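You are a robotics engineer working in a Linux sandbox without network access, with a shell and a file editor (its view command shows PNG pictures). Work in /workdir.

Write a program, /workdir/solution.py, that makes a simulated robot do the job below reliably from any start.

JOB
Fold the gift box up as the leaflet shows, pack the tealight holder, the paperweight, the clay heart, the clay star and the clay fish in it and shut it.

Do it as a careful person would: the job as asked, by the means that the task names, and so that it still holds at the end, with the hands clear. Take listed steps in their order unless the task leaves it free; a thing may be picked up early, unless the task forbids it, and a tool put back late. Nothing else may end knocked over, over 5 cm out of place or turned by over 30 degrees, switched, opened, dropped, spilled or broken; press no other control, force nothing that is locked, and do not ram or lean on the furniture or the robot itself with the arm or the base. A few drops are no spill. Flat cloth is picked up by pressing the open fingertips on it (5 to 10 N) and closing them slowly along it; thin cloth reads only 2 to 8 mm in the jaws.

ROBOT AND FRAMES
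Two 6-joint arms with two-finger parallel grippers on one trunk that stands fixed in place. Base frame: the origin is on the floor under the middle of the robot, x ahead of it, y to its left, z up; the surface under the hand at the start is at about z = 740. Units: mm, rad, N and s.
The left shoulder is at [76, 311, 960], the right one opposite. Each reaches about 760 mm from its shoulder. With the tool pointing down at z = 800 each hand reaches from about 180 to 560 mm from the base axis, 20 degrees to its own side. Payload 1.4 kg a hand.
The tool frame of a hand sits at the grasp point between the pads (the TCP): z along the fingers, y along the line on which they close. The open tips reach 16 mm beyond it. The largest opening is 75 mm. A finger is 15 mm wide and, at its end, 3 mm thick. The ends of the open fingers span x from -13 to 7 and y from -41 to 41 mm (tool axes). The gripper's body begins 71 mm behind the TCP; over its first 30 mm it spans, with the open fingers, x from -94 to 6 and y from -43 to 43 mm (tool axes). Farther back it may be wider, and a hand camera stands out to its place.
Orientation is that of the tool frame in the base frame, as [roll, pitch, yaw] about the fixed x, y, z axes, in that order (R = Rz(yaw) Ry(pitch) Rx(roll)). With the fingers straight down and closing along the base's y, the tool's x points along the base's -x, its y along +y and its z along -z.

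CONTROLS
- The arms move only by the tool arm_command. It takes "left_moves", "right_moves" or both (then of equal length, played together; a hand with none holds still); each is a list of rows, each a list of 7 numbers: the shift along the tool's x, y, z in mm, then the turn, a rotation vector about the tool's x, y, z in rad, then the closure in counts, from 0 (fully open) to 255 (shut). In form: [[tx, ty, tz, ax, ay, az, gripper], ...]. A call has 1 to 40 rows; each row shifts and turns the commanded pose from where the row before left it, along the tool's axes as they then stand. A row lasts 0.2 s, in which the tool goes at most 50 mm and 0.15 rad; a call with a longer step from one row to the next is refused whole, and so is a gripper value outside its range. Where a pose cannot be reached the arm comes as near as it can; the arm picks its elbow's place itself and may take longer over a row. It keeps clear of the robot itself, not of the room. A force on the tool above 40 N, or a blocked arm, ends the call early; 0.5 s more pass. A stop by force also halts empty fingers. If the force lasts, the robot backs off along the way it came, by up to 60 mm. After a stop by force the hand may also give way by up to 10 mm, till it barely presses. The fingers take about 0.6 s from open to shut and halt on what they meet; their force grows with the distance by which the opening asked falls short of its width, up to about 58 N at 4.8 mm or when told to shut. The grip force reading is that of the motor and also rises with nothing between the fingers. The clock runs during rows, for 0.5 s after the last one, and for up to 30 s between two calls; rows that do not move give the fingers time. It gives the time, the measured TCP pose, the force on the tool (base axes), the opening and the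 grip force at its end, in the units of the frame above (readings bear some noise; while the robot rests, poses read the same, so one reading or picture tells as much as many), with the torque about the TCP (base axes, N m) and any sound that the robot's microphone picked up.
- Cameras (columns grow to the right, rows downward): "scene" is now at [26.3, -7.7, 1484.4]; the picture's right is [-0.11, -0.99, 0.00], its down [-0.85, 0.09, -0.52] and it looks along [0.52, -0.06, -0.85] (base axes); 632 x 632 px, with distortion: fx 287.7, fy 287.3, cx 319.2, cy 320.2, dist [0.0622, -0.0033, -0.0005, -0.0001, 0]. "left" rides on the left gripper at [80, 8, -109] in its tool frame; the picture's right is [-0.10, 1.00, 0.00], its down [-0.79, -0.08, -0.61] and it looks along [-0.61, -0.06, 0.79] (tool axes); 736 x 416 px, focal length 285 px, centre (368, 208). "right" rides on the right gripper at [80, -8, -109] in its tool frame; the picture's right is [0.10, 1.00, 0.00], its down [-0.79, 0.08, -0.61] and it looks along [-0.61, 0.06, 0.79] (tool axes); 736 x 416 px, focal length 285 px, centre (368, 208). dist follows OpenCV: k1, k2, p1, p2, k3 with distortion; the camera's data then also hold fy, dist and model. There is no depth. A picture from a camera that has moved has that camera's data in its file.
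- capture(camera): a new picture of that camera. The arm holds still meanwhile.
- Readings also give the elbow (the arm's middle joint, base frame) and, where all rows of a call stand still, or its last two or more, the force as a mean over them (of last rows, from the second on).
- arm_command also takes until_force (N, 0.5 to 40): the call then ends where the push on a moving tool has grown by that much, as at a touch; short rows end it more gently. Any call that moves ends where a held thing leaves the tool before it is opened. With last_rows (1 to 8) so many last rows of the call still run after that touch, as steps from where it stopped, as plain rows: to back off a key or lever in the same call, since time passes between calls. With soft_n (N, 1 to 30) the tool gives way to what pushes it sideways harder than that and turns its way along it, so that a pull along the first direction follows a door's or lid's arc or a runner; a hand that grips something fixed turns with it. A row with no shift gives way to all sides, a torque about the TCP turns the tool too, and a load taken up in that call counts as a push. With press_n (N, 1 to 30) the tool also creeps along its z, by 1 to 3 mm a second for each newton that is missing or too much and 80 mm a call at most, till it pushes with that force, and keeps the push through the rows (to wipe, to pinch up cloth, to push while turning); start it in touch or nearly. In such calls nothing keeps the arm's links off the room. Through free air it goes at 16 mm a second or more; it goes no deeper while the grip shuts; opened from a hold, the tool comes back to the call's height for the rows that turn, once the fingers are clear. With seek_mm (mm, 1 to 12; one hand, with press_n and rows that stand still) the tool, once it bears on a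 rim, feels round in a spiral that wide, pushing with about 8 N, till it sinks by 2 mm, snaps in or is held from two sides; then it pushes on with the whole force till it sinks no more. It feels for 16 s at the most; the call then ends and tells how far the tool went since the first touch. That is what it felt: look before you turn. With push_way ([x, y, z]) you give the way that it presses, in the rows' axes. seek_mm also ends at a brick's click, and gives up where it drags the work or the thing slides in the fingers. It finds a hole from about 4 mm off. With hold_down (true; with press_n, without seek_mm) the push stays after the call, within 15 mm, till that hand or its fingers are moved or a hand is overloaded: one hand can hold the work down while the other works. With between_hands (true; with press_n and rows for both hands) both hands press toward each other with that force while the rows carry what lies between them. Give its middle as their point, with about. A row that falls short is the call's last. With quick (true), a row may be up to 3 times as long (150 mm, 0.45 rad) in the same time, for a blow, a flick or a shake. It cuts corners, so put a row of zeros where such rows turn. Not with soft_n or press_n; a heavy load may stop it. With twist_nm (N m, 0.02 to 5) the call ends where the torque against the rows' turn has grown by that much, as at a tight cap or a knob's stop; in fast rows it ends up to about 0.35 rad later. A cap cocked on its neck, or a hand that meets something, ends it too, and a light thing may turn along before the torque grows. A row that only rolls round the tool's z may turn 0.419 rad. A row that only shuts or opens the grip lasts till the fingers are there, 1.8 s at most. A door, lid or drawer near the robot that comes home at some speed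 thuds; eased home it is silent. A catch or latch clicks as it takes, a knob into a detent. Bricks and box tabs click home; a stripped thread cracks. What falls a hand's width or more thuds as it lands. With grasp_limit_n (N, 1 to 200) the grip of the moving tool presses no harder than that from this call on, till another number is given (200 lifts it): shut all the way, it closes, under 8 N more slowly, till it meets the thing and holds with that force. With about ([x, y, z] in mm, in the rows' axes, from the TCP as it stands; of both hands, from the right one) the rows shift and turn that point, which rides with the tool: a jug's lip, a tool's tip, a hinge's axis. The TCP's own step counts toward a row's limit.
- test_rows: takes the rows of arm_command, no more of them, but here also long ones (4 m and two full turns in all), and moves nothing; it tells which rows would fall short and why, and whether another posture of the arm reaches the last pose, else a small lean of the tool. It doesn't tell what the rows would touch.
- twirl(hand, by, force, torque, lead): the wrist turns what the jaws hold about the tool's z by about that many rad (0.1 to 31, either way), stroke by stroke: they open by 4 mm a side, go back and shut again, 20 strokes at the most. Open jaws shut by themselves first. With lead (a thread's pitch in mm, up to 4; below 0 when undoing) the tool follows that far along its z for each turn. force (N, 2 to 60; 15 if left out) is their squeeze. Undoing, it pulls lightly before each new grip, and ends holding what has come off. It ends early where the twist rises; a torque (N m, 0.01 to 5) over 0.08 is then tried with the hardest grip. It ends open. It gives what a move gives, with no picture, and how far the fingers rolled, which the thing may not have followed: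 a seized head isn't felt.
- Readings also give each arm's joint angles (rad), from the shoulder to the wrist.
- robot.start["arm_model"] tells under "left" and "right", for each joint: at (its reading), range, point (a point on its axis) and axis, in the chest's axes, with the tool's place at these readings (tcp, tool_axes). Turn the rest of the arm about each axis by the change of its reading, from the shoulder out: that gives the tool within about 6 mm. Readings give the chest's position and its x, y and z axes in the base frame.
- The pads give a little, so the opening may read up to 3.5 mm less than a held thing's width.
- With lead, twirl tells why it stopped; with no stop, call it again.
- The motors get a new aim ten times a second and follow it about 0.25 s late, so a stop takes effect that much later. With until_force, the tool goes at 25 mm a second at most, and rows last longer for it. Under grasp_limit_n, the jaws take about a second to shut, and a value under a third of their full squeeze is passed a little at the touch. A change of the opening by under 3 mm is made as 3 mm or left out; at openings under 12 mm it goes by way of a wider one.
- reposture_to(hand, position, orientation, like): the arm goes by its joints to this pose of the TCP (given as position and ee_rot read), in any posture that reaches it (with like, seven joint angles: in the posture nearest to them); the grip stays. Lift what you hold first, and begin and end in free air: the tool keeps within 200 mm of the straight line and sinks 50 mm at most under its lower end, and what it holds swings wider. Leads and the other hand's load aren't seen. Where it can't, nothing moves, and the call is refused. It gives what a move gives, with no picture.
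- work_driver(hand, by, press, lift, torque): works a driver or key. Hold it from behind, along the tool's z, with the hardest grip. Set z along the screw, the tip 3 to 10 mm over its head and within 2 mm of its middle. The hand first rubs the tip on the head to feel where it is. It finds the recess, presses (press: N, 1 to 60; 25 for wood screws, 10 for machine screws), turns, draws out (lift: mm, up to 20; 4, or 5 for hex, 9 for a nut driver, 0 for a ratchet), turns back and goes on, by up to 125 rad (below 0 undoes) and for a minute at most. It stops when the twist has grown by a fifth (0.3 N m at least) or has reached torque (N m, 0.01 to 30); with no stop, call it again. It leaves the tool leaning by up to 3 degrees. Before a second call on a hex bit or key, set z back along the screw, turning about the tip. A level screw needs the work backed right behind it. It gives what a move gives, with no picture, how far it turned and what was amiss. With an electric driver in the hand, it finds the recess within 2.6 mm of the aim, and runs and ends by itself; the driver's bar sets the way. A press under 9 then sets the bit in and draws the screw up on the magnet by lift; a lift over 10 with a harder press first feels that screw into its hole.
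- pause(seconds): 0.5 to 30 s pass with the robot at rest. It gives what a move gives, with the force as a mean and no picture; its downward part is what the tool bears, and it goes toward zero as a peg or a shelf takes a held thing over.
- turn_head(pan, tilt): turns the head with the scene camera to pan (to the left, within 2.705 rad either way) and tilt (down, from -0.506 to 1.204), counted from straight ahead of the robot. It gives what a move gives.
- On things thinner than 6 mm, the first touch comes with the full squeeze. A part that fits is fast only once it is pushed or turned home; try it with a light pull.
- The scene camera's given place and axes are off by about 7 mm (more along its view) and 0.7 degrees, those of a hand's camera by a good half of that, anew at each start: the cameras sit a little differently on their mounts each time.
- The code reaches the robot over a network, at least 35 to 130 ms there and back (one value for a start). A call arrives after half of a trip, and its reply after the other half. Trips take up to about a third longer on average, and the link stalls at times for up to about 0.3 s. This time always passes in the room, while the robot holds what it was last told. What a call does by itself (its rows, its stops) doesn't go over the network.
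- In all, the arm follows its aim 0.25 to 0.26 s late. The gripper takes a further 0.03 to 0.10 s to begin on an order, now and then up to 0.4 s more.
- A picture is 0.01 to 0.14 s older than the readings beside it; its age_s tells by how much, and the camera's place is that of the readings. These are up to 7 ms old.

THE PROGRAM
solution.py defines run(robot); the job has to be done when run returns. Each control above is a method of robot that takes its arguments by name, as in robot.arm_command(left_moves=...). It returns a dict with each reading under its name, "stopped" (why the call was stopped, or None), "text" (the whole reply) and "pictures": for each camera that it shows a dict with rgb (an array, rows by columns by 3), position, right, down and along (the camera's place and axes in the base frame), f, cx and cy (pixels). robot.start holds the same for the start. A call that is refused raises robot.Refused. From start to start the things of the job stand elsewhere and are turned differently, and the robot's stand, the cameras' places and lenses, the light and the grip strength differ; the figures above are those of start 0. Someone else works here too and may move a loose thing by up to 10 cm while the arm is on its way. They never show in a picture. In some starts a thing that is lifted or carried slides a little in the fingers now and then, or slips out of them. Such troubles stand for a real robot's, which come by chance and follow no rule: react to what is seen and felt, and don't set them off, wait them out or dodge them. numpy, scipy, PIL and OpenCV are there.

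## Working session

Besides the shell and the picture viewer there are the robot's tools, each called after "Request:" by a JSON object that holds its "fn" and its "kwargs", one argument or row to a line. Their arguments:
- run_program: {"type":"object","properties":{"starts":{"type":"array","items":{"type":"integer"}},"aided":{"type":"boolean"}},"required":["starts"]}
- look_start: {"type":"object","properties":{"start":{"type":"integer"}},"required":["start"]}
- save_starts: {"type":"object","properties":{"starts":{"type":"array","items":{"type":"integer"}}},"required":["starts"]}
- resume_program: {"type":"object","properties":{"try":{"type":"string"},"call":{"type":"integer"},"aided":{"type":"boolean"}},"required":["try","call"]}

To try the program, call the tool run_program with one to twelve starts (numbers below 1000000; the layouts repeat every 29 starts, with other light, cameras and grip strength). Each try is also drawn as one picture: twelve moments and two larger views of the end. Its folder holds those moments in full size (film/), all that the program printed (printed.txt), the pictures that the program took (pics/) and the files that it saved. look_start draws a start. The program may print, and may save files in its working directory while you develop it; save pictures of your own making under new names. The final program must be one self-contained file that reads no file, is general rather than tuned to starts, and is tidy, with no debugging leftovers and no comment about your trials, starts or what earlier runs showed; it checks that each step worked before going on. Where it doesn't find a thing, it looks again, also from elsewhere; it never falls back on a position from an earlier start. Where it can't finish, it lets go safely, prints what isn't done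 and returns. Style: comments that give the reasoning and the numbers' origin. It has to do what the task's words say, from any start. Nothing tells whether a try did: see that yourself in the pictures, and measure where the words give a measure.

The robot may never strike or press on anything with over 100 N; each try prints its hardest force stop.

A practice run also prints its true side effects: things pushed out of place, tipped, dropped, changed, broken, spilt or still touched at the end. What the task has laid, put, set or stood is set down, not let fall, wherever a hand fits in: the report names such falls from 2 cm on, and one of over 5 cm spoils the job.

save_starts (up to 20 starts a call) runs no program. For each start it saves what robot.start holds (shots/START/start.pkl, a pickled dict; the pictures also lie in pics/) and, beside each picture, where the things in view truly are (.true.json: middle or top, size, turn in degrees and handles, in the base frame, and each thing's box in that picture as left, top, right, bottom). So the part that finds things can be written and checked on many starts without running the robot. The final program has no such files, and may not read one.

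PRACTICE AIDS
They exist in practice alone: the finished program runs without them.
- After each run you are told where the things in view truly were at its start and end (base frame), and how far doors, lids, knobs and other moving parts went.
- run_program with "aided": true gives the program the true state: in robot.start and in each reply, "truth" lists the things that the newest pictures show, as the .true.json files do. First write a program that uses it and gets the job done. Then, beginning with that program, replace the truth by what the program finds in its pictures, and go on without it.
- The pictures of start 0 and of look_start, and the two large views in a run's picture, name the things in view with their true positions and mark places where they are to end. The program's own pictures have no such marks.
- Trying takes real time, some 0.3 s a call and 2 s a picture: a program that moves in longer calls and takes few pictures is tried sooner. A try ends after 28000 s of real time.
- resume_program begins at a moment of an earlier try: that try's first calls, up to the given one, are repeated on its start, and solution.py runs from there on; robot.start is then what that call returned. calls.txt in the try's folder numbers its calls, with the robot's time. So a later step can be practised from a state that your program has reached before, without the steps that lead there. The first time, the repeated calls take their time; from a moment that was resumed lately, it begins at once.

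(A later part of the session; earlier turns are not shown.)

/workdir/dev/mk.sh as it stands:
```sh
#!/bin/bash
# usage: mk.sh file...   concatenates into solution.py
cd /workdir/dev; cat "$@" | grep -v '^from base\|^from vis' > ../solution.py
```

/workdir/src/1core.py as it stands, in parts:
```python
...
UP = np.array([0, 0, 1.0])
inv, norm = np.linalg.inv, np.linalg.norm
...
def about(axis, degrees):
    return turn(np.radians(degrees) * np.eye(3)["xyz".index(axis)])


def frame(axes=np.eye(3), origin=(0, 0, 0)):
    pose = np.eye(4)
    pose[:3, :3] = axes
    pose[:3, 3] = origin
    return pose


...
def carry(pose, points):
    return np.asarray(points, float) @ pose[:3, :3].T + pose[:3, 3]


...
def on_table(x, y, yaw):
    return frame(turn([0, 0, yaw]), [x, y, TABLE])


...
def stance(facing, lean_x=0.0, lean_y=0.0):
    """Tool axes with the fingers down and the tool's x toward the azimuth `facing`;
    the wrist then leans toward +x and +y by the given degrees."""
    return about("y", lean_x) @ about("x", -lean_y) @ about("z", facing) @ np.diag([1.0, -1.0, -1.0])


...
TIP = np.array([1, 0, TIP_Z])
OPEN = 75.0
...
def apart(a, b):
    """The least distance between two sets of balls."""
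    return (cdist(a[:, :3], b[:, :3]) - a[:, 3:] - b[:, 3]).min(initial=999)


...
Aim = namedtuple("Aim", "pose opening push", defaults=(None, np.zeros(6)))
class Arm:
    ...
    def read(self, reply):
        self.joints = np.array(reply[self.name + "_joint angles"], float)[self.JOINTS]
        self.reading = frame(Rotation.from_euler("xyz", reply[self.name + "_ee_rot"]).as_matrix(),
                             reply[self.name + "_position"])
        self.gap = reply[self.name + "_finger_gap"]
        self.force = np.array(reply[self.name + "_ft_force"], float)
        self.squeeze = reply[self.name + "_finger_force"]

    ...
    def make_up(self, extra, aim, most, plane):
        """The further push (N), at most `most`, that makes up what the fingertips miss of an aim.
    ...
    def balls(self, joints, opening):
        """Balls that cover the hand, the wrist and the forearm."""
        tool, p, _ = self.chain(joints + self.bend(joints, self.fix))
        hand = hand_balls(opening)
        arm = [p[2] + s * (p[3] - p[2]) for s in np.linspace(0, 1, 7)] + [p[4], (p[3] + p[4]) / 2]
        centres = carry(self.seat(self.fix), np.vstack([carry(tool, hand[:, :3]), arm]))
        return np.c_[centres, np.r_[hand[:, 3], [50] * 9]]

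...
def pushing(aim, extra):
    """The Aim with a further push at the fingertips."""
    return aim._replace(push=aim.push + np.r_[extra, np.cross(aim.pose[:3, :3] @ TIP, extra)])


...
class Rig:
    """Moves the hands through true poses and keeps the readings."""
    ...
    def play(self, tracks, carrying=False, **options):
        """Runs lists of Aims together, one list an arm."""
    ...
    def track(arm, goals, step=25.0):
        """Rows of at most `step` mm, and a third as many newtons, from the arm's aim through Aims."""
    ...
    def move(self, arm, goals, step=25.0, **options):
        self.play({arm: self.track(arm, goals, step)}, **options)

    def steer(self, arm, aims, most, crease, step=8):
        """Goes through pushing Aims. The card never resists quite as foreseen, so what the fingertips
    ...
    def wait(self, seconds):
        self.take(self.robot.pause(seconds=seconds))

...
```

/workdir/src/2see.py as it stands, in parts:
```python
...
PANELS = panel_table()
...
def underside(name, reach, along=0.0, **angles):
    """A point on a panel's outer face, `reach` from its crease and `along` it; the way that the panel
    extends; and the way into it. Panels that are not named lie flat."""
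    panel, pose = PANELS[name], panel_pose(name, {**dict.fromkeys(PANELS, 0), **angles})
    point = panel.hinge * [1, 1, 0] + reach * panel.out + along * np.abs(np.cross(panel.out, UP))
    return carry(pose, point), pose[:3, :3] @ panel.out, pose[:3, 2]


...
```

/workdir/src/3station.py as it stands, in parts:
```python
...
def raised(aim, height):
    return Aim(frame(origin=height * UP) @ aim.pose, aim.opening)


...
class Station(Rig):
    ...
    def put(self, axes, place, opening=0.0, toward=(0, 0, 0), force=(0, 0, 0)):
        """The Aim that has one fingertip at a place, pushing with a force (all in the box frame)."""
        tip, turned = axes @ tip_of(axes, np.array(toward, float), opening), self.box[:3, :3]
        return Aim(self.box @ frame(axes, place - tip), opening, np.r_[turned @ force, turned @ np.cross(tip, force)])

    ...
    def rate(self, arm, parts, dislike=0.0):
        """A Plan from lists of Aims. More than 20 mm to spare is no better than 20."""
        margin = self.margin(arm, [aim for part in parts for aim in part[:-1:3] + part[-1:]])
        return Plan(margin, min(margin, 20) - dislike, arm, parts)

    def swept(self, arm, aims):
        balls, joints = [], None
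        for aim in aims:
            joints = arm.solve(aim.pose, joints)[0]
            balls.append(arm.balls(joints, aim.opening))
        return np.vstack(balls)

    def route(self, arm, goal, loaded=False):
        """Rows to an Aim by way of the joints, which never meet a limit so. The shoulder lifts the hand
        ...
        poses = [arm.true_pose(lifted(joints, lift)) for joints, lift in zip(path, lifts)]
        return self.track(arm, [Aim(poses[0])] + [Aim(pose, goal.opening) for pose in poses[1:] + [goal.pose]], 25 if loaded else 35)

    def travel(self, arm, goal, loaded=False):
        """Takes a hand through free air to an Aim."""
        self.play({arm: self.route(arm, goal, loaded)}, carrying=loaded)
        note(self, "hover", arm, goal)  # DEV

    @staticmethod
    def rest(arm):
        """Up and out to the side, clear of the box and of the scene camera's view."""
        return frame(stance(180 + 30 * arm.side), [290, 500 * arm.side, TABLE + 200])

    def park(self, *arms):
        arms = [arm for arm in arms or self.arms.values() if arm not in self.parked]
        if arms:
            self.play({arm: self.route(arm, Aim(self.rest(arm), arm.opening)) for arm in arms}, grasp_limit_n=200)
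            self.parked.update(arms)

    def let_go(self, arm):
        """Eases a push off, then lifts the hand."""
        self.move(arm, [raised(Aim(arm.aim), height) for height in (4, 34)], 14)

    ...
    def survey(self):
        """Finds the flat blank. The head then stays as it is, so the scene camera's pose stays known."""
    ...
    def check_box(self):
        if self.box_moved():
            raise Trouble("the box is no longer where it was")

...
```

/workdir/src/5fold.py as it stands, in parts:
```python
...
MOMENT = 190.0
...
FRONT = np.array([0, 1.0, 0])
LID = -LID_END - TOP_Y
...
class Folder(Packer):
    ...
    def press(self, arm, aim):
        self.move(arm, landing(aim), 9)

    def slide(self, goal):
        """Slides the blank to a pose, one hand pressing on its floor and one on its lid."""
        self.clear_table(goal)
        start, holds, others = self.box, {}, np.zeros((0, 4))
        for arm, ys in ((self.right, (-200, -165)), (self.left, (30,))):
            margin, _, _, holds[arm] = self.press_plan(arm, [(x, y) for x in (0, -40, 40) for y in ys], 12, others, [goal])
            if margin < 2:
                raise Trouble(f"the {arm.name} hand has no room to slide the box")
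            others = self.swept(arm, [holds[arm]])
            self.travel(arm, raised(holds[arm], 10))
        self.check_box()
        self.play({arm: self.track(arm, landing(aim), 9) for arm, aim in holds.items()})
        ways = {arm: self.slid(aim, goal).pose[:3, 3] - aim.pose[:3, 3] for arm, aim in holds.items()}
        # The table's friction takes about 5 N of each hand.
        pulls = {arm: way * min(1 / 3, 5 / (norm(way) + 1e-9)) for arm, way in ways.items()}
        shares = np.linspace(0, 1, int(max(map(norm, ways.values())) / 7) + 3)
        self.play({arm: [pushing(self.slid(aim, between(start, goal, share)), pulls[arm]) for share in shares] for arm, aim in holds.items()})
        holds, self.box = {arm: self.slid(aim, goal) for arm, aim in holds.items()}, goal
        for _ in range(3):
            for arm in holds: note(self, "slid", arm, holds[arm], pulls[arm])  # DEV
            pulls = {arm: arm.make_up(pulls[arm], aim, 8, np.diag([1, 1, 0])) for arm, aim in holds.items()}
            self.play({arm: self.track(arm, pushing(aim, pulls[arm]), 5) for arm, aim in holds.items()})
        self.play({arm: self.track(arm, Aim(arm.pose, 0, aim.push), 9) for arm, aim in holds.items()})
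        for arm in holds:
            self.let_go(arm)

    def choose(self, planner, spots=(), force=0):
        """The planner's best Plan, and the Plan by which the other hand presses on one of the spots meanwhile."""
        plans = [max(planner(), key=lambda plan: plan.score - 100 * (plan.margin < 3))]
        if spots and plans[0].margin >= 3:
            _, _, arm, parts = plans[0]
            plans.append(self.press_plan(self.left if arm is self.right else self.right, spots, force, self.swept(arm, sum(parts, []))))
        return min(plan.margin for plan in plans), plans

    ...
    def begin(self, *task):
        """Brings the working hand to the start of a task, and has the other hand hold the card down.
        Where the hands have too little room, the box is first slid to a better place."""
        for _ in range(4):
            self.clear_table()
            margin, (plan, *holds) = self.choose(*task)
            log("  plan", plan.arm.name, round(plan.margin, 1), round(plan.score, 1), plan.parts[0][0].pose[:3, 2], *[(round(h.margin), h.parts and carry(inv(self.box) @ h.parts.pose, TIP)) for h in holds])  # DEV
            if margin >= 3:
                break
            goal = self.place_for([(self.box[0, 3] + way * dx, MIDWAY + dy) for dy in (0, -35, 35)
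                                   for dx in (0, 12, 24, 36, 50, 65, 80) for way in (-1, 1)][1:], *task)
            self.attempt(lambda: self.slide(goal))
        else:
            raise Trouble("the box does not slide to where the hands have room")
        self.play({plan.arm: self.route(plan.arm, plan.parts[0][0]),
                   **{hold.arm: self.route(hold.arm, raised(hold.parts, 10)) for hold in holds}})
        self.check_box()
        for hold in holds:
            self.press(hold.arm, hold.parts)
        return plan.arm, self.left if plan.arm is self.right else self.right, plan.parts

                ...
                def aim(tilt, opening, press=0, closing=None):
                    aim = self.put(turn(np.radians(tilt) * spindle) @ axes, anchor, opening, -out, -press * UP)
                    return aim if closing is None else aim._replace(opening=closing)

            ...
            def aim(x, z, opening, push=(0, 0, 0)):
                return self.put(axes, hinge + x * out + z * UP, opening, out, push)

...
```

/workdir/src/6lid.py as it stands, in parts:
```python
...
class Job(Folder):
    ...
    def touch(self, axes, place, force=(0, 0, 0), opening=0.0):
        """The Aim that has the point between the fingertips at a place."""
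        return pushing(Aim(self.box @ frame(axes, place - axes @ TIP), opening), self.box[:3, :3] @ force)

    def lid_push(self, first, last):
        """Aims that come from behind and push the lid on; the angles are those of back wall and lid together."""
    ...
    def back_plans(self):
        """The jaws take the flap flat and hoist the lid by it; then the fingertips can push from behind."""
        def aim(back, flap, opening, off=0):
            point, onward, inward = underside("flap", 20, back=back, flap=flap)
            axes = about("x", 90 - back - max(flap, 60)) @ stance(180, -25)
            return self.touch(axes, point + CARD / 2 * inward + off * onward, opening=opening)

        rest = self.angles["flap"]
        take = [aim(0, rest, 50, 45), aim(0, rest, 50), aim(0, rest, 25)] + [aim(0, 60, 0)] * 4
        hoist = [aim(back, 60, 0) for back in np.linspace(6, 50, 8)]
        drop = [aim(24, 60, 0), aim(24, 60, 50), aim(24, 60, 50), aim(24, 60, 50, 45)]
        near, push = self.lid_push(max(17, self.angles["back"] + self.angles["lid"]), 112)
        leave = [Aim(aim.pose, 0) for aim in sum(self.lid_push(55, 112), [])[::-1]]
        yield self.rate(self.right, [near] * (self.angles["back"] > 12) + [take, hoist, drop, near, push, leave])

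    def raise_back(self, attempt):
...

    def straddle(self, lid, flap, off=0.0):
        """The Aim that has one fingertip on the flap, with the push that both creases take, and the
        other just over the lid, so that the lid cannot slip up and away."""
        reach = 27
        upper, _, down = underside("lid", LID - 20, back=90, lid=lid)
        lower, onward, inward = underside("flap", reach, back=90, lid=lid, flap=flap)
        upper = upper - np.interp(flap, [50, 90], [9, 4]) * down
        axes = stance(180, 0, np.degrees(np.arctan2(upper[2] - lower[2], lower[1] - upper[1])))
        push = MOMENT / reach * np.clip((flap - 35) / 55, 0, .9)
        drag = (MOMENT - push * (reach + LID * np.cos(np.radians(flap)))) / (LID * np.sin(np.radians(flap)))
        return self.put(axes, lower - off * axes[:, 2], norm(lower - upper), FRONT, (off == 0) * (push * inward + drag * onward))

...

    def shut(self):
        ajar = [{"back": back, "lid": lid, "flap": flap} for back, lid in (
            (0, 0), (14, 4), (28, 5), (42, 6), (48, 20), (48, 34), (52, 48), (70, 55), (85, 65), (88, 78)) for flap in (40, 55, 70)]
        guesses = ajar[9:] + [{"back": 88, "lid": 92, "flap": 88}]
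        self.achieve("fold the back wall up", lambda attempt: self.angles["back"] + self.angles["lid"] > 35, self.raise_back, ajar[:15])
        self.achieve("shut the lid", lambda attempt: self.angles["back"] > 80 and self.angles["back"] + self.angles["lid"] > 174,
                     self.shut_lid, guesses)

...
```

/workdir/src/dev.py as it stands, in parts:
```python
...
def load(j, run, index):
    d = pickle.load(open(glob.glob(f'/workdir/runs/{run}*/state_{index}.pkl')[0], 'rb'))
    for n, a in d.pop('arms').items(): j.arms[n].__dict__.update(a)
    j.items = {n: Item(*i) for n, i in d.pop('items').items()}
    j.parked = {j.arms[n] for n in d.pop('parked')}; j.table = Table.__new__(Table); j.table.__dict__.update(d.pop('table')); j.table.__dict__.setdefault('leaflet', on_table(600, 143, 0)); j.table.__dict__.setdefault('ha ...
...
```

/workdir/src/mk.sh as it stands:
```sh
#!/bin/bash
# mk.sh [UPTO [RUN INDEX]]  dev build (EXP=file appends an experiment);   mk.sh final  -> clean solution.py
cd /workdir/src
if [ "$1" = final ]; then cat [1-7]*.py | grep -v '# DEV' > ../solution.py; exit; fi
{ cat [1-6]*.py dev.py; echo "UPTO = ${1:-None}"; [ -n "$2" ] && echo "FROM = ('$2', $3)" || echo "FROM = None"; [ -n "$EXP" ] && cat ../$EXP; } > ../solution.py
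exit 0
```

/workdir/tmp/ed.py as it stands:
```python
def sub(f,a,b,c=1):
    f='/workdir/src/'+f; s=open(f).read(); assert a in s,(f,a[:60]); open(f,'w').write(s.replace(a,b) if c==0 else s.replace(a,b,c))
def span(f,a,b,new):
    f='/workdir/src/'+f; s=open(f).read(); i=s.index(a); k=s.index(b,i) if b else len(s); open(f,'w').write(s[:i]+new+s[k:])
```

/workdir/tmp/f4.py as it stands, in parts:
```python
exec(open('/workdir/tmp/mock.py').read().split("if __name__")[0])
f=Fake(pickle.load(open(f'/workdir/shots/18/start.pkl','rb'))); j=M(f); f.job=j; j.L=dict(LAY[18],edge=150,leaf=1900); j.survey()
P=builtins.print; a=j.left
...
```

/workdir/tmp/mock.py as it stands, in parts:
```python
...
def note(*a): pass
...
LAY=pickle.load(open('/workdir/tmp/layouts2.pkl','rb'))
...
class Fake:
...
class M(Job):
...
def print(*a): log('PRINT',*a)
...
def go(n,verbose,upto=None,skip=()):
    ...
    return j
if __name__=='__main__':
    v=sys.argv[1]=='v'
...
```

View /workdir/runs/066_start18/film.png

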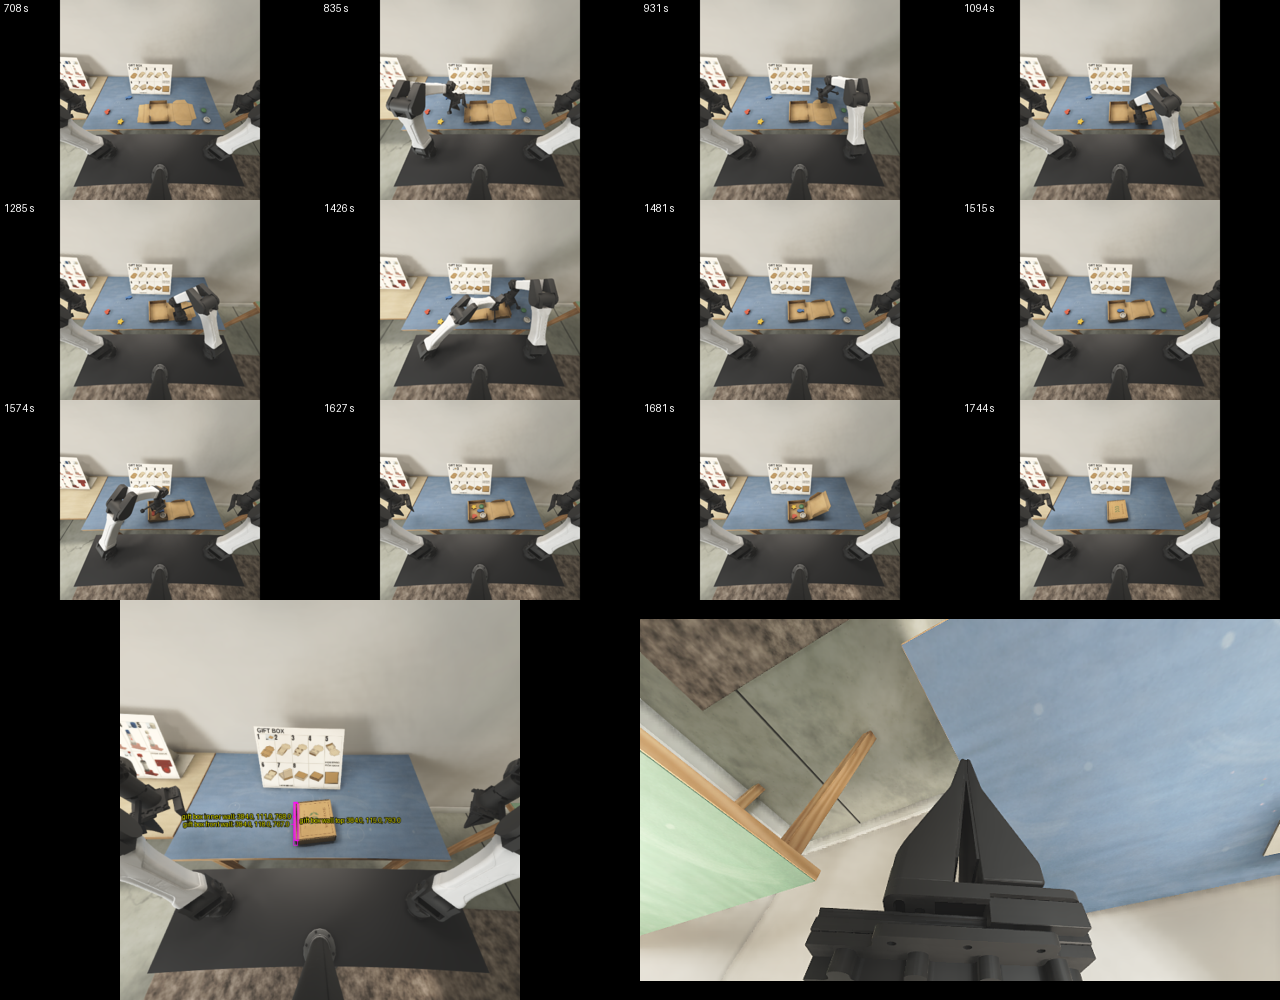

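```bash
cd /workdir && cat tmp/ed.py && cat > tmp/n1.py <<'E'
import sys; sys.argv=['x']
exec(open('/workdir/tmp/mock.py').read().replace("if __name__=='__main__':","if 0:"))
import inspect
old=Rig.rows
def rows(s,aims):
    r=old(s,aims)
    B=[a.balls(a.aim_joints,a.opening) for a in s.arms.values()]
    d=cdist(B[0][:,:3],B[1][:,:3])-B[0][:,3:]-B[1][:,3]
    if d.min()<5:
        i,k=np.unravel_index(d.argmin(),d.shape)
        builtins.print(round(d.min()),i,k,[f.function for f in inspect.stack()[2:6]],s.left.aim[:3,3],s.right.aim[:3,3])
    return r
Rig.rows=rows
go(18,False,upto=14,skip=(1,2))
E
python tmp/n1.py 2>&1 | cut -c1-170 | head -40
```

```text
def sub(f,a,b,c=1):
    f='/workdir/src/'+f; s=open(f).read(); assert a in s,(f,a[:60]); open(f,'w').write(s.replace(a,b) if c==0 else s.replace(a,b,c))
def span(f,a,b,new):
    f='/workdir/src/'+f; s=open(f).read(); i=s.index(a); k=s.index(b,i) if b else len(s); open(f,'w').write(s[:i]+new+s[k:])
-9 16 7 ['begin', 'arc', 'arc', '<lambda>'] [438.8 -76.2 827.7] [ 484.8 -211.2  805. ]
-17 15 7 ['begin', 'arc', 'arc', '<lambda>'] [426.8 -93.3 823.4] [ 484.8 -211.2  805. ]
-15 7 7 ['begin', 'arc', 'arc', '<lambda>'] [ 414.7 -110.5  819.1] [ 484.8 -211.2  805. ]
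-19 7 7 ['begin', 'arc', 'arc', '<lambda>'] [ 401.  -126.7  814.8] [ 484.8 -211.2  805. ]
-4 17 7 ['begin', 'arc', 'arc', '<lambda>'] [ 387.3 -142.9  810.4] [ 484.8 -211.2  805. ]
18 (412.0, 99.0, 2.0) 228.5 595 OK t 616 cpu 25
      SLIDE [379.  10.]
    == 13 fold the near wing up t 548 calls 188 cpu 23 near -19
```

```bash
cd /workdir && cat > tmp/e1.py <<'E'
exec(open('/workdir/tmp/ed.py').read())
sub('3station.py','''    @staticmethod
    def rest(arm):''','''    def travel_together(self, goals, **options):
        """Takes the hands to their Aims. Where their ways come close, one sets off later."""
        routes = {arm: self.route(arm, goal) for arm, goal in goals.items()}
        if len(routes) == 2:
            first, second = ([self.swept(arm, [aim]) for aim in route] for arm, route in routes.items())
            room, rows = np.array([[apart(a, b) for b in second] for a in first]), np.arange(-60, 60)
            delay = max(range(-len(second), len(first)), key=lambda delay: -abs(delay) / 4 + min(
                25, room[np.clip(rows, 0, len(first) - 1), np.clip(rows - delay, 0, len(second) - 1)].min()))
            routes = {arm: route[:1] * wait + route for (arm, route), wait in zip(routes.items(), (-delay, delay))}
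        self.play(routes, **options)

    @staticmethod
    def rest(arm):''')
sub('3station.py','''self.play({arm: self.route(arm, Aim(self.rest(arm), arm.opening)) for arm in arms}, grasp_limit_n=200)''','''self.travel_together({arm: Aim(self.rest(arm), arm.opening) for arm in arms}, grasp_limit_n=200)''')
sub('5fold.py','''        self.play({plan.arm: self.route(plan.arm, plan.parts[0][0]),
                   **{hold.arm: self.route(hold.arm, raised(hold.parts, 10)) for hold in holds}})
''','''        self.travel_together({plan.arm: plan.parts[0][0], **{hold.arm: raised(hold.parts, 10) for hold in holds}})
''')
sub('5fold.py','''            self.travel(arm, raised(holds[arm], 10))
        self.check_box()''','''        self.travel_together({arm: raised(aim, 10) for arm, aim in holds.items()})
        self.check_box()''')
span('6lid.py','''    def straddle(''','''    def shut(self):''','''    def straddle(self, lean, lid, flap, off=0.0):
        """The Aim that has one fingertip on the flap, with the push that both creases take, and the
        other just over the lid, so that the lid cannot slip up and away."""
        reach = 27
        upper, _, down = underside("lid", LID - 20, back=90, lid=lid)
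        lower, onward, inward = underside("flap", reach, back=90, lid=lid, flap=flap)
        upper = upper - np.interp(flap, [50, 90], [9, 4]) * down
        axes = stance(180, 0, np.degrees(np.arctan2(upper[2] - lower[2], lower[1] - upper[1]))) @ about("y", lean)
        push = MOMENT / reach * np.clip((flap - 35) / 55, 0, .9)
        drag = (MOMENT - push * (reach + LID * np.cos(np.radians(flap)))) / (LID * np.sin(np.radians(flap)))
        return self.put(axes, lower - off * axes[:, 2], norm(lower - upper), FRONT, (off == 0) * (push * inward + drag * onward))

    def tuck_plans(self, bend=103):
        """The left hand's part in shutting the lid. From 97 degrees on, the flap's edge clears the front wall;
        bent much farther, the flap would lose the spring that holds the lid shut."""
        flap, steep, top = np.clip(self.angles["flap"], 40, 70), stance(180, 0, 45), np.array([0, 80.5, 54])
        # High up, the hand reaches far only with its wrist leaning toward the robot.
        for lean in (0, -12, -24):
            def flush(lid, lean_y, opening, force):
                point, _, inward = underside("lid", LID - 24, back=90, lid=lid)
                return self.put(stance(180, 0, lean_y) @ about("y", lean), point, opening, -FRONT, force * inward)

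            hover = self.straddle(lean, 48, flap, 25)
            hold = [self.touch(steep, top + 12 * UP), self.touch(steep, top, -14 * UP)]
            rise = [self.touch(steep, top + 5 * UP), self.touch(steep, top + [0, 45, 20]),
                    self.touch(stance(180, lean, 25), top + [0, 60, 120], opening=hover.opening), hover]
            meet = [self.straddle(lean, 48, flap), self.straddle(lean, 56, flap + 8)]
            tuck = [self.straddle(lean, lid, angle) for lid, angle in (
                (59, max(62, flap + 12)), (61, 78), (63, 90), (65, bend - 3), (68, bend), (71, bend), (74, bend), (78, bend - 2))]
            home = [flush(78, 28, 45, 3), flush(79, 18, 60, 3), flush(80, 8, OPEN, 3.5), flush(86, 8, OPEN, 3.5), flush(90, 8, OPEN, 3.5)]
            yield self.rate(self.left, [hold, rise[:3], rise[3:], meet, tuck, home], abs(lean) / 3)

    def shut_lid(self, attempt):
        """The right hand pushes the lid over while the left holds the front wall. The left then takes the lid
        over by its flap, and the right backs the box up while the flap is bent in behind the front wall."""
        left, right = self.left, self.right
        hold, rise, hover, meet, tuck, home = self.choose(lambda: self.tuck_plans(103 + 3 * attempt))[1][0].parts
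        near, push = self.lid_push(max(50, self.angles["back"] + self.angles["lid"]), 140)
        self.travel_together({left: hold[0], right: near[0]})
        self.check_box()
        self.press(left, hold[1])
        self.move(right, near[1:], 14)
        self.move(right, push, 10)
        note(self, "pushed", right, push[-1])  # DEV
        self.move(left, rise + hover, 16)
        self.move(left, meet, 7)
        note(self, "met", left, meet[-1])  # DEV
        planned, behind, wall = self.box, stance(180, -15, -40), np.array([0, -90, 47.])
        backing = self.touch(behind, wall)
        self.move(right, [self.touch(behind, np.array(place)) for place in ([0, -60, 135.], [0, -115, 90.], wall - 25 * FRONT)]
                  + [pushing(backing, 1.5 * self.box[:3, 1])], 14)

        def backed(aim, step):
            """The right hand meets the left one's push, and tells where the box has got to."""
            push = max(1, -aim.push[:3] @ self.box[:3, 1])
            self.play({left: self.track(left, aim, step), right: self.track(right, pushing(backing, push * self.box[:3, 1]), step)})
            self.box = self.box @ frame(origin=(carry(inv(self.box) @ right.pose, TIP)[1] - wall[1]) * FRONT)

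        def followed(aim):
            return aim._replace(pose=self.box @ inv(planned) @ aim.pose)

        extra = np.zeros(3)
        for aim in tuck:
            backed(pushing(followed(aim), extra), 4)
            extra = left.make_up(extra, followed(aim), 3, np.diag([0, 1, 1]))
            note(self, "tuck", left, followed(aim), extra)  # DEV
        backed(Aim(left.aim, left.opening, .7 * home[0].push), 6)
        self.move(left, [followed(aim) for aim in home[:-1]], 5)
        self.steer(left, [followed(home[-1])] * 2, 3, self.box[:3, 0], 5)
        self.wait(3)
        self.angles.update(back=88, lid=92, flap=88)
        self.let_go(left)
        self.move(right, self.touch(behind, wall + [0, -25, 20]), 10)

''')
sub('6lid.py','''        yield self.rate(self.right, [near] * (self.angles["back"] > 12) + [take, hoist, drop, near, push, leave])
''','''        plan = self.rate(self.right, [near] * (self.angles["back"] > 12) + [take, hoist, drop, near, push, leave])
        # Once the lid is up, the box cannot be slid any more; so there has to be room to shut it, too.
        yield plan._replace(margin=min(plan.margin, self.rate(self.right, self.lid_push(112, 140)).margin, self.choose(self.tuck_plans)[0]))
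''')
E
python tmp/e1.py && cat > tmp/n2.py <<'E'
import sys; sys.argv=['x']
exec(open('/workdir/tmp/mock.py').read().replace("if __name__=='__main__':","if 0:"))
f=Fake(pickle.load(open(f'/workdir/shots/18/start.pkl','rb'))); j=M(f); f.job=j; j.L=LAY[14]; j.survey()
j.angles.update({n:90 for n in PANELS if n not in('back','lid','flap','floor')},flap=49)
builtins.print(stance(180,-20)[:,2], (stance(180)@about('y',-20))[:,2])
for x in range(350,470,15):
  for y in (10,45):
    j.box=on_table(x,y,0)
    builtins.print(x,y,[round(p.margin) for p in j.tuck_plans()],[round(p.margin) for p in j.back_plans()],round(j.rate(j.right,j.lid_push(112,140)).margin))
E
python tmp/n2.py
```

```text
[ 0.3  0.  -0.9] [ 0.3 -0.  -0.9]
350 10 [13, 20, 13] [16] 26
350 45 [19, 20, 13] [15] 26
365 10 [9, 22, 15] [18] 27
365 45 [16, 22, 15] [17] 28
380 10 [4, 24, 17] [20] 29
380 45 [12, 23, 16] [18] 30
395 10 [-16, 25, 19] [21] 31
395 45 [8, 25, 18] [20] 32
410 10 [-41, 24, 21] [23] 33
410 45 [2, 27, 20] [22] 34
425 10 [-58, 21, 22] [21] 35
425 45 [-26, 26, 22] [24] 36
440 10 [-63, 17, 24] [17] 37
440 45 [-52, 23, 24] [23] 38
455 10 [-63, 10, 26] [26] 39
455 45 [-62, 20, 26] [20] 37
```

```bash
cd /workdir && python tmp/mock.py q 14 2>&1 | cut -c1-200; src/mk.sh; cat > dev/o <<'E'
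#!/bin/bash
# o [RUN]: dev log of the last (or given) run
if [ -n "$1" ]; then d=$(ls -d /workdir/runs/$1* | tail -1); else d=$(ls -d /workdir/runs/* | tail -1); fi; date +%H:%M; cat $d/out.txt; tail -8 $d/printed.txt
E
```

```text
14 (481.0, 68.0, 11.0) 332.0 745 OK t 1043 cpu 69
      SLIDE [442.  10.]
      SLIDE [406.  10.]
      SLIDE [442.  10.]
      SHIFT clay fish [586. 373.] -> [442. -23.] tilt 18
      SHIFT paperweight [ 696. -373.] -> [492. -32.] tilt 48
```

Request:
{"fn": "run_program", "kwargs": {
  "starts": [22,14,15],
  "aided": true
}}

```text
start 22: the program ran to its end; ended at 1612 s after 763 calls; force stops 4, the hardest at 40 N; side effects: none; picture: runs/067_start22/film.png
truly, at the start (base frame, mm): gift box middle [349.0, 9.0, 741.0], turned -174.0 degrees; tealight holder middle [384.0, -489.0, 749.0], turned 94.0 degrees; gift box inside top [349.0, 7.0, 743.0], turned -174.0 degrees; paperweight middle [482.0, -448.0, 749.0], turned 83.0 degrees; clay heart middle [223.0, 355.0, 748.0], turned 31.0 degrees; clay star middle [296.0, 278.0, 748.0], turned 166.0 degrees; clay fish middle [635.0, 208.0, 748.0], turned -89.0 degrees; gift box front wall middle [338.0, 121.0, 741.0], turned to -0.0 degrees (shut 90.0, open 0.0); gift box wall top middle [335.0, 150.0, 741.0], turned to -0.0 degrees (shut 90.0, open 0.0); gift box inner wall middle [332.0, 178.0, 741.0], turned to -0.0 degrees (shut 90.0, open 0.0); gift box right front ear middle [216.0, 109.0, 741.0], turned to -0.0 degrees (shut 90.0, open 0.0); gift box right side middle [227.0, -3.0, 741.0], turned to 0.0 degrees (shut 90.0, open 0.0); gift box left front ear middle [459.0, 133.0, 741.0], turned to -0.0 degrees (shut 90.0, open 0.0); gift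 box left side middle [470.0, 21.0, 741.0], turned to 0.0 degrees (shut 90.0, open 0.0); gift box right back ear middle [238.0, -114.0, 741.0], turned to 0.0 degrees (shut 90.0, open 0.0); gift box right lid wing middle [259.0, -223.0, 741.0], turned to 0.0 degrees (shut 90.0, open 0.0)
truly, at the end (base frame, mm): gift box middle [353.0, 444.0, 742.0], turned -151.0 degrees; tealight holder middle [384.0, -489.0, 749.0], turned 94.0 degrees; gift box inside top [354.0, 442.0, 743.0], turned -151.0 degrees; paperweight middle [482.0, -448.0, 749.0], turned 83.0 degrees; clay heart middle [352.0, 204.0, 751.0], turned 5.0 degrees; clay star middle [289.0, 272.0, 748.0], turned 172.0 degrees; clay fish middle [635.0, 208.0, 748.0], turned -89.0 degrees; gift box inner wall middle [303.0, 535.0, 802.0], turned to 83.9 degrees (shut 90.0, open 0.0); gift box front wall middle [303.0, 534.0, 761.0], turned to 50.5 degrees (shut 90.0, open 0.0); gift box right front ear middle [252.0, 486.0, 769.0], turned to 86.1 degrees (shut 90.0, open 0.0); gift box left front ear middle [373.0, 552.0, 769.0], turned to 86.1 degrees (shut 90.0, open 0.0); gift box right side middle [267.0, 397.0, 767.0], turned to 87.0 degrees (shut 90.0, open 0.0); gift box left side middle [439.0, 491.0, 767.0], turned to 85.4 degrees (shut 90.0, open 0.0); gift box right back ear middle [332.0, 337.0, 768.0], turned to 88.9 degrees (shut 90.0, open 0.0); gift box left back ear middle [454.0, 404.0, 769.0], turned to 89.8 degrees (shut 90.0, open 0.0); gift box back wall middle [407.0, 345.0, 742.0], turned to -0.0 degrees (shut 90.0, open 0.0)
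truly, parts that move: gift box front wall turns from 90 (shut) to 0 (open) degrees: -0 at the start, -0.2 to 90.6 on the way, 50.5 at the end; gift box wall top turns from 90 (shut) to 0 (open) degrees: -0 at the start, -4.5 to 57.8 on the way, 6.4 at the end; gift box inner wall turns from 90 (shut) to 0 (open) degrees: -0 at the start, -0 to 143.6 on the way, 83.9 at the end; gift box right front ear turns from 90 (shut) to 0 (open) degrees: -0 at the start, -24.4 to 147.2 on the way, 86.1 at the end; gift box right side turns from 90 (shut) to 0 (open) degrees: 0 at the start, 0 to 144.9 on the way, 87 at the end; gift box left front ear turns from 90 (shut) to 0 (open) degrees: -0 at the start, -18.3 to 147.3 on the way, 86.1 at the end; gift box left side turns from 90 (shut) to 0 (open) degrees: 0 at the start, 0 to 142.8 on the way, 85.4 at the end; gift box right back ear turns from 90 (shut) to 0 (open) degrees: 0 at the start, -24.4 to 161 on the way, 88.9 at the end
e items could not be got out of the way
Trouble: there is no way to move the clay fish
Trouble: there is no way to move the clay fish
Trouble: there is no way to move the clay fish
Trouble: there is no way to move the clay fish
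Trouble: there is no way to move the clay fish
Trouble: there is no way to move the clay fish
Trouble: there is no way to move the clay fish
Trouble: there is no way to move the clay fish
Trouble: there is no way to move the clay fish
Trouble: there is no way to move the clay fish
Trouble: there is no way to move the clay fish
Trouble: there is no way to move the clay fish
Trouble: the items could not be got out of the way
Trouble: there is no way to move the clay fish
Trouble: there is no way to move the clay fish
Trouble: there is no way to move the clay fish
Trouble: there is no way to move the clay fish
Trouble: there is no way to move the clay fish
Trouble: there is no way to move the clay fish
Trouble: there is no way to move the clay fish
Trouble: there is no way to move the clay fish
Trouble: there is no way to move the clay fish
Trouble: there is no way to move the clay fish
Trouble: there is no way to move the clay fish
Trouble: there is no way to move the clay fish
Trouble: the items could not be got out of the way
Trouble: there is no way to move the clay fish
Trouble: there is no way to move the clay fish
Trouble: there is no way to move the clay fish
Trouble: there is no way to move the clay fish
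Trouble: there is no way to move the clay fish
Trouble: there is no way to move the clay fish
Trouble: there is no way to move the clay fish
Trouble: there is no way to move the clay fish
Trouble: there is no way to move the clay fish
Trouble: there is no way to move the clay fish
Trouble: there is no way to move the clay fish
Trouble: there is no way to move the clay fish
Trouble: the items could not be got out of the way
Trouble: there is no way to move the clay fish
Trouble: there is no way to move the clay fish
Trouble: there is no way to move the clay fish
Trouble: there is no way to move the clay fish
Trouble: there is no way to move the clay fish
Trouble: there is no way to move the clay fish
Trouble: there is no way to move the clay fish
Trouble: there is no way to move the clay fish
Trouble: there is no way to move the clay fish
Trouble: there is no way to move the clay fish
Trouble: there is no way to move the clay fish
Trouble: there is no way to move the clay fish
Trouble: the items could not be got out of the way

start 14: the program ran to its end; ended at 1281 s after 532 calls; force stops 0; side effects: none; picture: runs/067_start14/film.png
truly, at the start (base frame, mm): gift box middle [481.0, 68.0, 741.0], turned -169.0 degrees; tealight holder middle [411.0, -412.0, 749.0], turned 85.0 degrees; gift box inside top [482.0, 67.0, 743.0], turned -169.0 degrees; paperweight middle [696.0, -373.0, 749.0], turned -143.0 degrees; clay heart middle [471.0, 371.0, 748.0], turned -2.0 degrees; clay star middle [384.0, 308.0, 748.0], turned 85.0 degrees; clay fish middle [586.0, 373.0, 748.0], turned -150.0 degrees; gift box right front ear middle [340.0, 155.0, 741.0], turned to -0.0 degrees (shut 90.0, open 0.0); gift box right side middle [361.0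, 45.0, 741.0], turned to 0.0 degrees (shut 90.0, open 0.0); gift box front wall middle [460.0, 179.0, 741.0], turned to -0.0 degrees (shut 90.0, open 0.0); gift box wall top middle [454.0, 207.0, 741.0], turned to -0.0 degrees (shut 90.0, open 0.0); gift box inner wall middle [449.0, 235.0, 741.0], turned to -0.0 degrees (shut 90.0, open 0.0); gift box right back ear middle [383.0, -65.0, 741.0], turned to 0.0 degrees (shut 90.0, open 0.0); gift box left front ear middle [579.0, 202.0, 741.0], turned to -0.0 degrees (shut 90.0, open 0.0); gift box back wall middle [503.0, -42.0, 741.0], turned to -0.0 degrees (shut 90.0, open 0.0); gift box lid flap middle [543.0, -247.0, 741.0], turned to 0.0 degrees (shut 90.0, open 0.0)
truly, at the end (base frame, mm): gift box middle [403.0, 35.0, 741.0], turned 177.0 degrees; tealight holder middle [411.0, -412.0, 749.0], turned 85.0 degrees; gift box inside top [403.0, 33.0, 743.0], turned 177.0 degrees; paperweight middle [696.0, -373.0, 749.0], turned -143.0 degrees; clay heart middle [471.0, 371.0, 748.0], turned -2.0 degrees; clay star middle [384.0, 308.0, 748.0], turned 85.0 degrees; clay fish middle [586.0, 373.0, 748.0], turned -150.0 degrees; gift box lid flap middle [384.0, -287.0, 742.0], turned to 0.4 degrees (shut 90.0, open 0.0); gift box right lid wing middle [278.0, -181.0, 742.0], turned to 0.4 degrees (shut 90.0, open 0.0); gift box wall top middle [411.0, 153.0, 785.0], turned to 32.4 degrees (shut 90.0, open 0.0); gift box lid middle [390.0, -184.0, 742.0], turned to -0.4 degrees (shut 90.0, open 0.0); gift box right front ear middle [337.0, 124.0, 771.0], turned to 85.3 degrees (shut 90.0, open 0.0); gift box inner wall middle [409.0, 129.0, 795.0], turned to 79.5 degrees (shut 90.0, open 0.0); gift box front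 wall middle [410.0, 137.0, 762.0], turned to 52.1 degrees (shut 90.0, open 0.0); gift box left lid wing middle [502.0, -194.0, 742.0], turned to 0.3 degrees (shut 90.0, open 0.0)
truly, parts that move: gift box right front ear turns from 90 (shut) to 0 (open) degrees: -0 at the start, -3.8 to 147.4 on the way, 85.3 at the end; gift box right side turns from 90 (shut) to 0 (open) degrees: 0 at the start, 0 to 136.4 on the way, 81.6 at the end; gift box front wall turns from 90 (shut) to 0 (open) degrees: -0 at the start, -0.3 to 91.1 on the way, 52.1 at the end; gift box wall top turns from 90 (shut) to 0 (open) degrees: -0 at the start, -0 to 58.9 on the way, 32.4 at the end; gift box inner wall turns from 90 (shut) to 0 (open) degrees: -0 at the start, -0 to 140 on the way, 79.5 at the end; gift box right back ear turns from 90 (shut) to 0 (open) degrees: 0 at the start, -3.8 to 161.2 on the way, 88.3 at the end; gift box left front ear turns from 90 (shut) to 0 (open) degrees: -0 at the start, -19 to 147.4 on the way, 86.2 at the end; gift box back wall turns from 90 (shut) to 0 (open) degrees: -0 at the start, -1.6 to 0.5 on the way, 0.3 at the end
Trouble: the edge of the far side slipped out of the pinch

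start 15: the program ran to its end; ended at 1027 s after 435 calls; force stops 0; side effects: none; picture: runs/067_start15/film.png
truly, at the start (base frame, mm): gift box middle [484.0, 75.0, 741.0], turned 172.0 degrees; tealight holder middle [413.0, -497.0, 749.0], turned 97.0 degrees; gift box inside top [484.0, 74.0, 743.0], turned 172.0 degrees; paperweight middle [643.0, -338.0, 749.0], turned -160.0 degrees; clay heart middle [421.0, 387.0, 748.0], turned 126.0 degrees; clay star middle [701.0, 327.0, 748.0], turned 129.0 degrees; clay fish middle [768.0, 234.0, 748.0], turned -109.0 degrees; gift box lid flap middle [438.0, -243.0, 741.0], turned to 0.0 degrees (shut 90.0, open 0.0); gift box right lid wing middle [342.0, -129.0, 741.0], turned to 0.0 degrees (shut 90.0, open 0.0); gift box right front ear middle [379.0, 204.0, 741.0], turned to -0.0 degrees (shut 90.0, open 0.0); gift box inner wall middle [508.0, 243.0, 741.0], turned to -0.0 degrees (shut 90.0, open 0.0); gift box lid middle [453.0, -142.0, 741.0], turned to 0.0 degrees (shut 90.0, open 0.0)
truly, at the end (base frame, mm): gift box middle [409.0, 15.0, 741.0], turned 176.0 degrees; tealight holder middle [413.0, -497.0, 749.0], turned 97.0 degrees; gift box inside top [409.0, 13.0, 743.0], turned 176.0 degrees; paperweight middle [643.0, -338.0, 749.0], turned -160.0 degrees; clay heart middle [421.0, 387.0, 748.0], turned 126.0 degrees; clay star middle [701.0, 327.0, 748.0], turned 129.0 degrees; clay fish middle [768.0, 234.0, 748.0], turned -109.0 degrees; gift box lid flap middle [386.0, -306.0, 742.0], turned to 0.4 degrees (shut 90.0, open 0.0); gift box right lid wing middle [282.0, -199.0, 742.0], turned to 0.9 degrees (shut 90.0, open 0.0); gift box lid middle [394.0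, -204.0, 742.0], turned to -0.0 degrees (shut 90.0, open 0.0); gift box inner wall middle [421.0, 184.0, 742.0], turned to -0.0 degrees (shut 90.0, open 0.0); gift box left lid wing middle [505.0, -215.0, 742.0], turned to 0.3 degrees (shut 90.0, open 0.0); gift box right front ear middle [314.0, 134.0, 767.0], turned to -7.6 degrees (shut 90.0, open 0.0); gift box wall top middle [419.0, 156.0, 742.0], turned to -0.0 degrees (shut 90.0, open 0.0); gift box right back ear middle [299.0, -89.0, 767.0], turned to -7.6 degrees (shut 90.0, open 0.0); gift box front wall middle [417.0, 127.0, 742.0], turned to 0.3 degrees (shut 90.0, open 0.0)
truly, parts that move: gift box lid flap turns from 90 (shut) to 0 (open) degrees: 0 at the start, 0 to 0.5 on the way, 0.4 at the end; gift box right lid wing turns from 90 (shut) to 0 (open) degrees: 0 at the start, 0 to 1.1 on the way, 0.9 at the end; gift box right front ear turns from 90 (shut) to 0 (open) degrees: -0 at the start, -20.3 to -0 on the way, -7.6 at the end; gift box inner wall turns from 90 (shut) to 0 (open) degrees: -0 at the start, -0 to -0 on the way, -0 at the end; gift box lid turns from 90 (shut) to 0 (open) degrees: 0 at the start, -0.2 to 0.1 on the way, -0 at the end; gift box wall top turns from 90 (shut) to 0 (open) degrees: -0 at the start, -0 to -0 on the way, -0 at the end; gift box front wall turns from 90 (shut) to 0 (open) degrees: -0 at the start, -0 to 0.4 on the way, 0.3 at the end; gift box right side turns from 90 (shut) to 0 (open) degrees: 0 at the start, 0 to 143.5 on the way, 84.6 at the end
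Trouble: the edge of the far side slipped out of the pinch
Trouble: the edge of the far side slipped out of the pinch
Trouble: the edge of the far side slipped out of the pinch
Trouble: the box does not slide to where the hands have room
Trouble: the box does not slide to where the hands have room
Trouble: the box does not slide to where the hands have room
```

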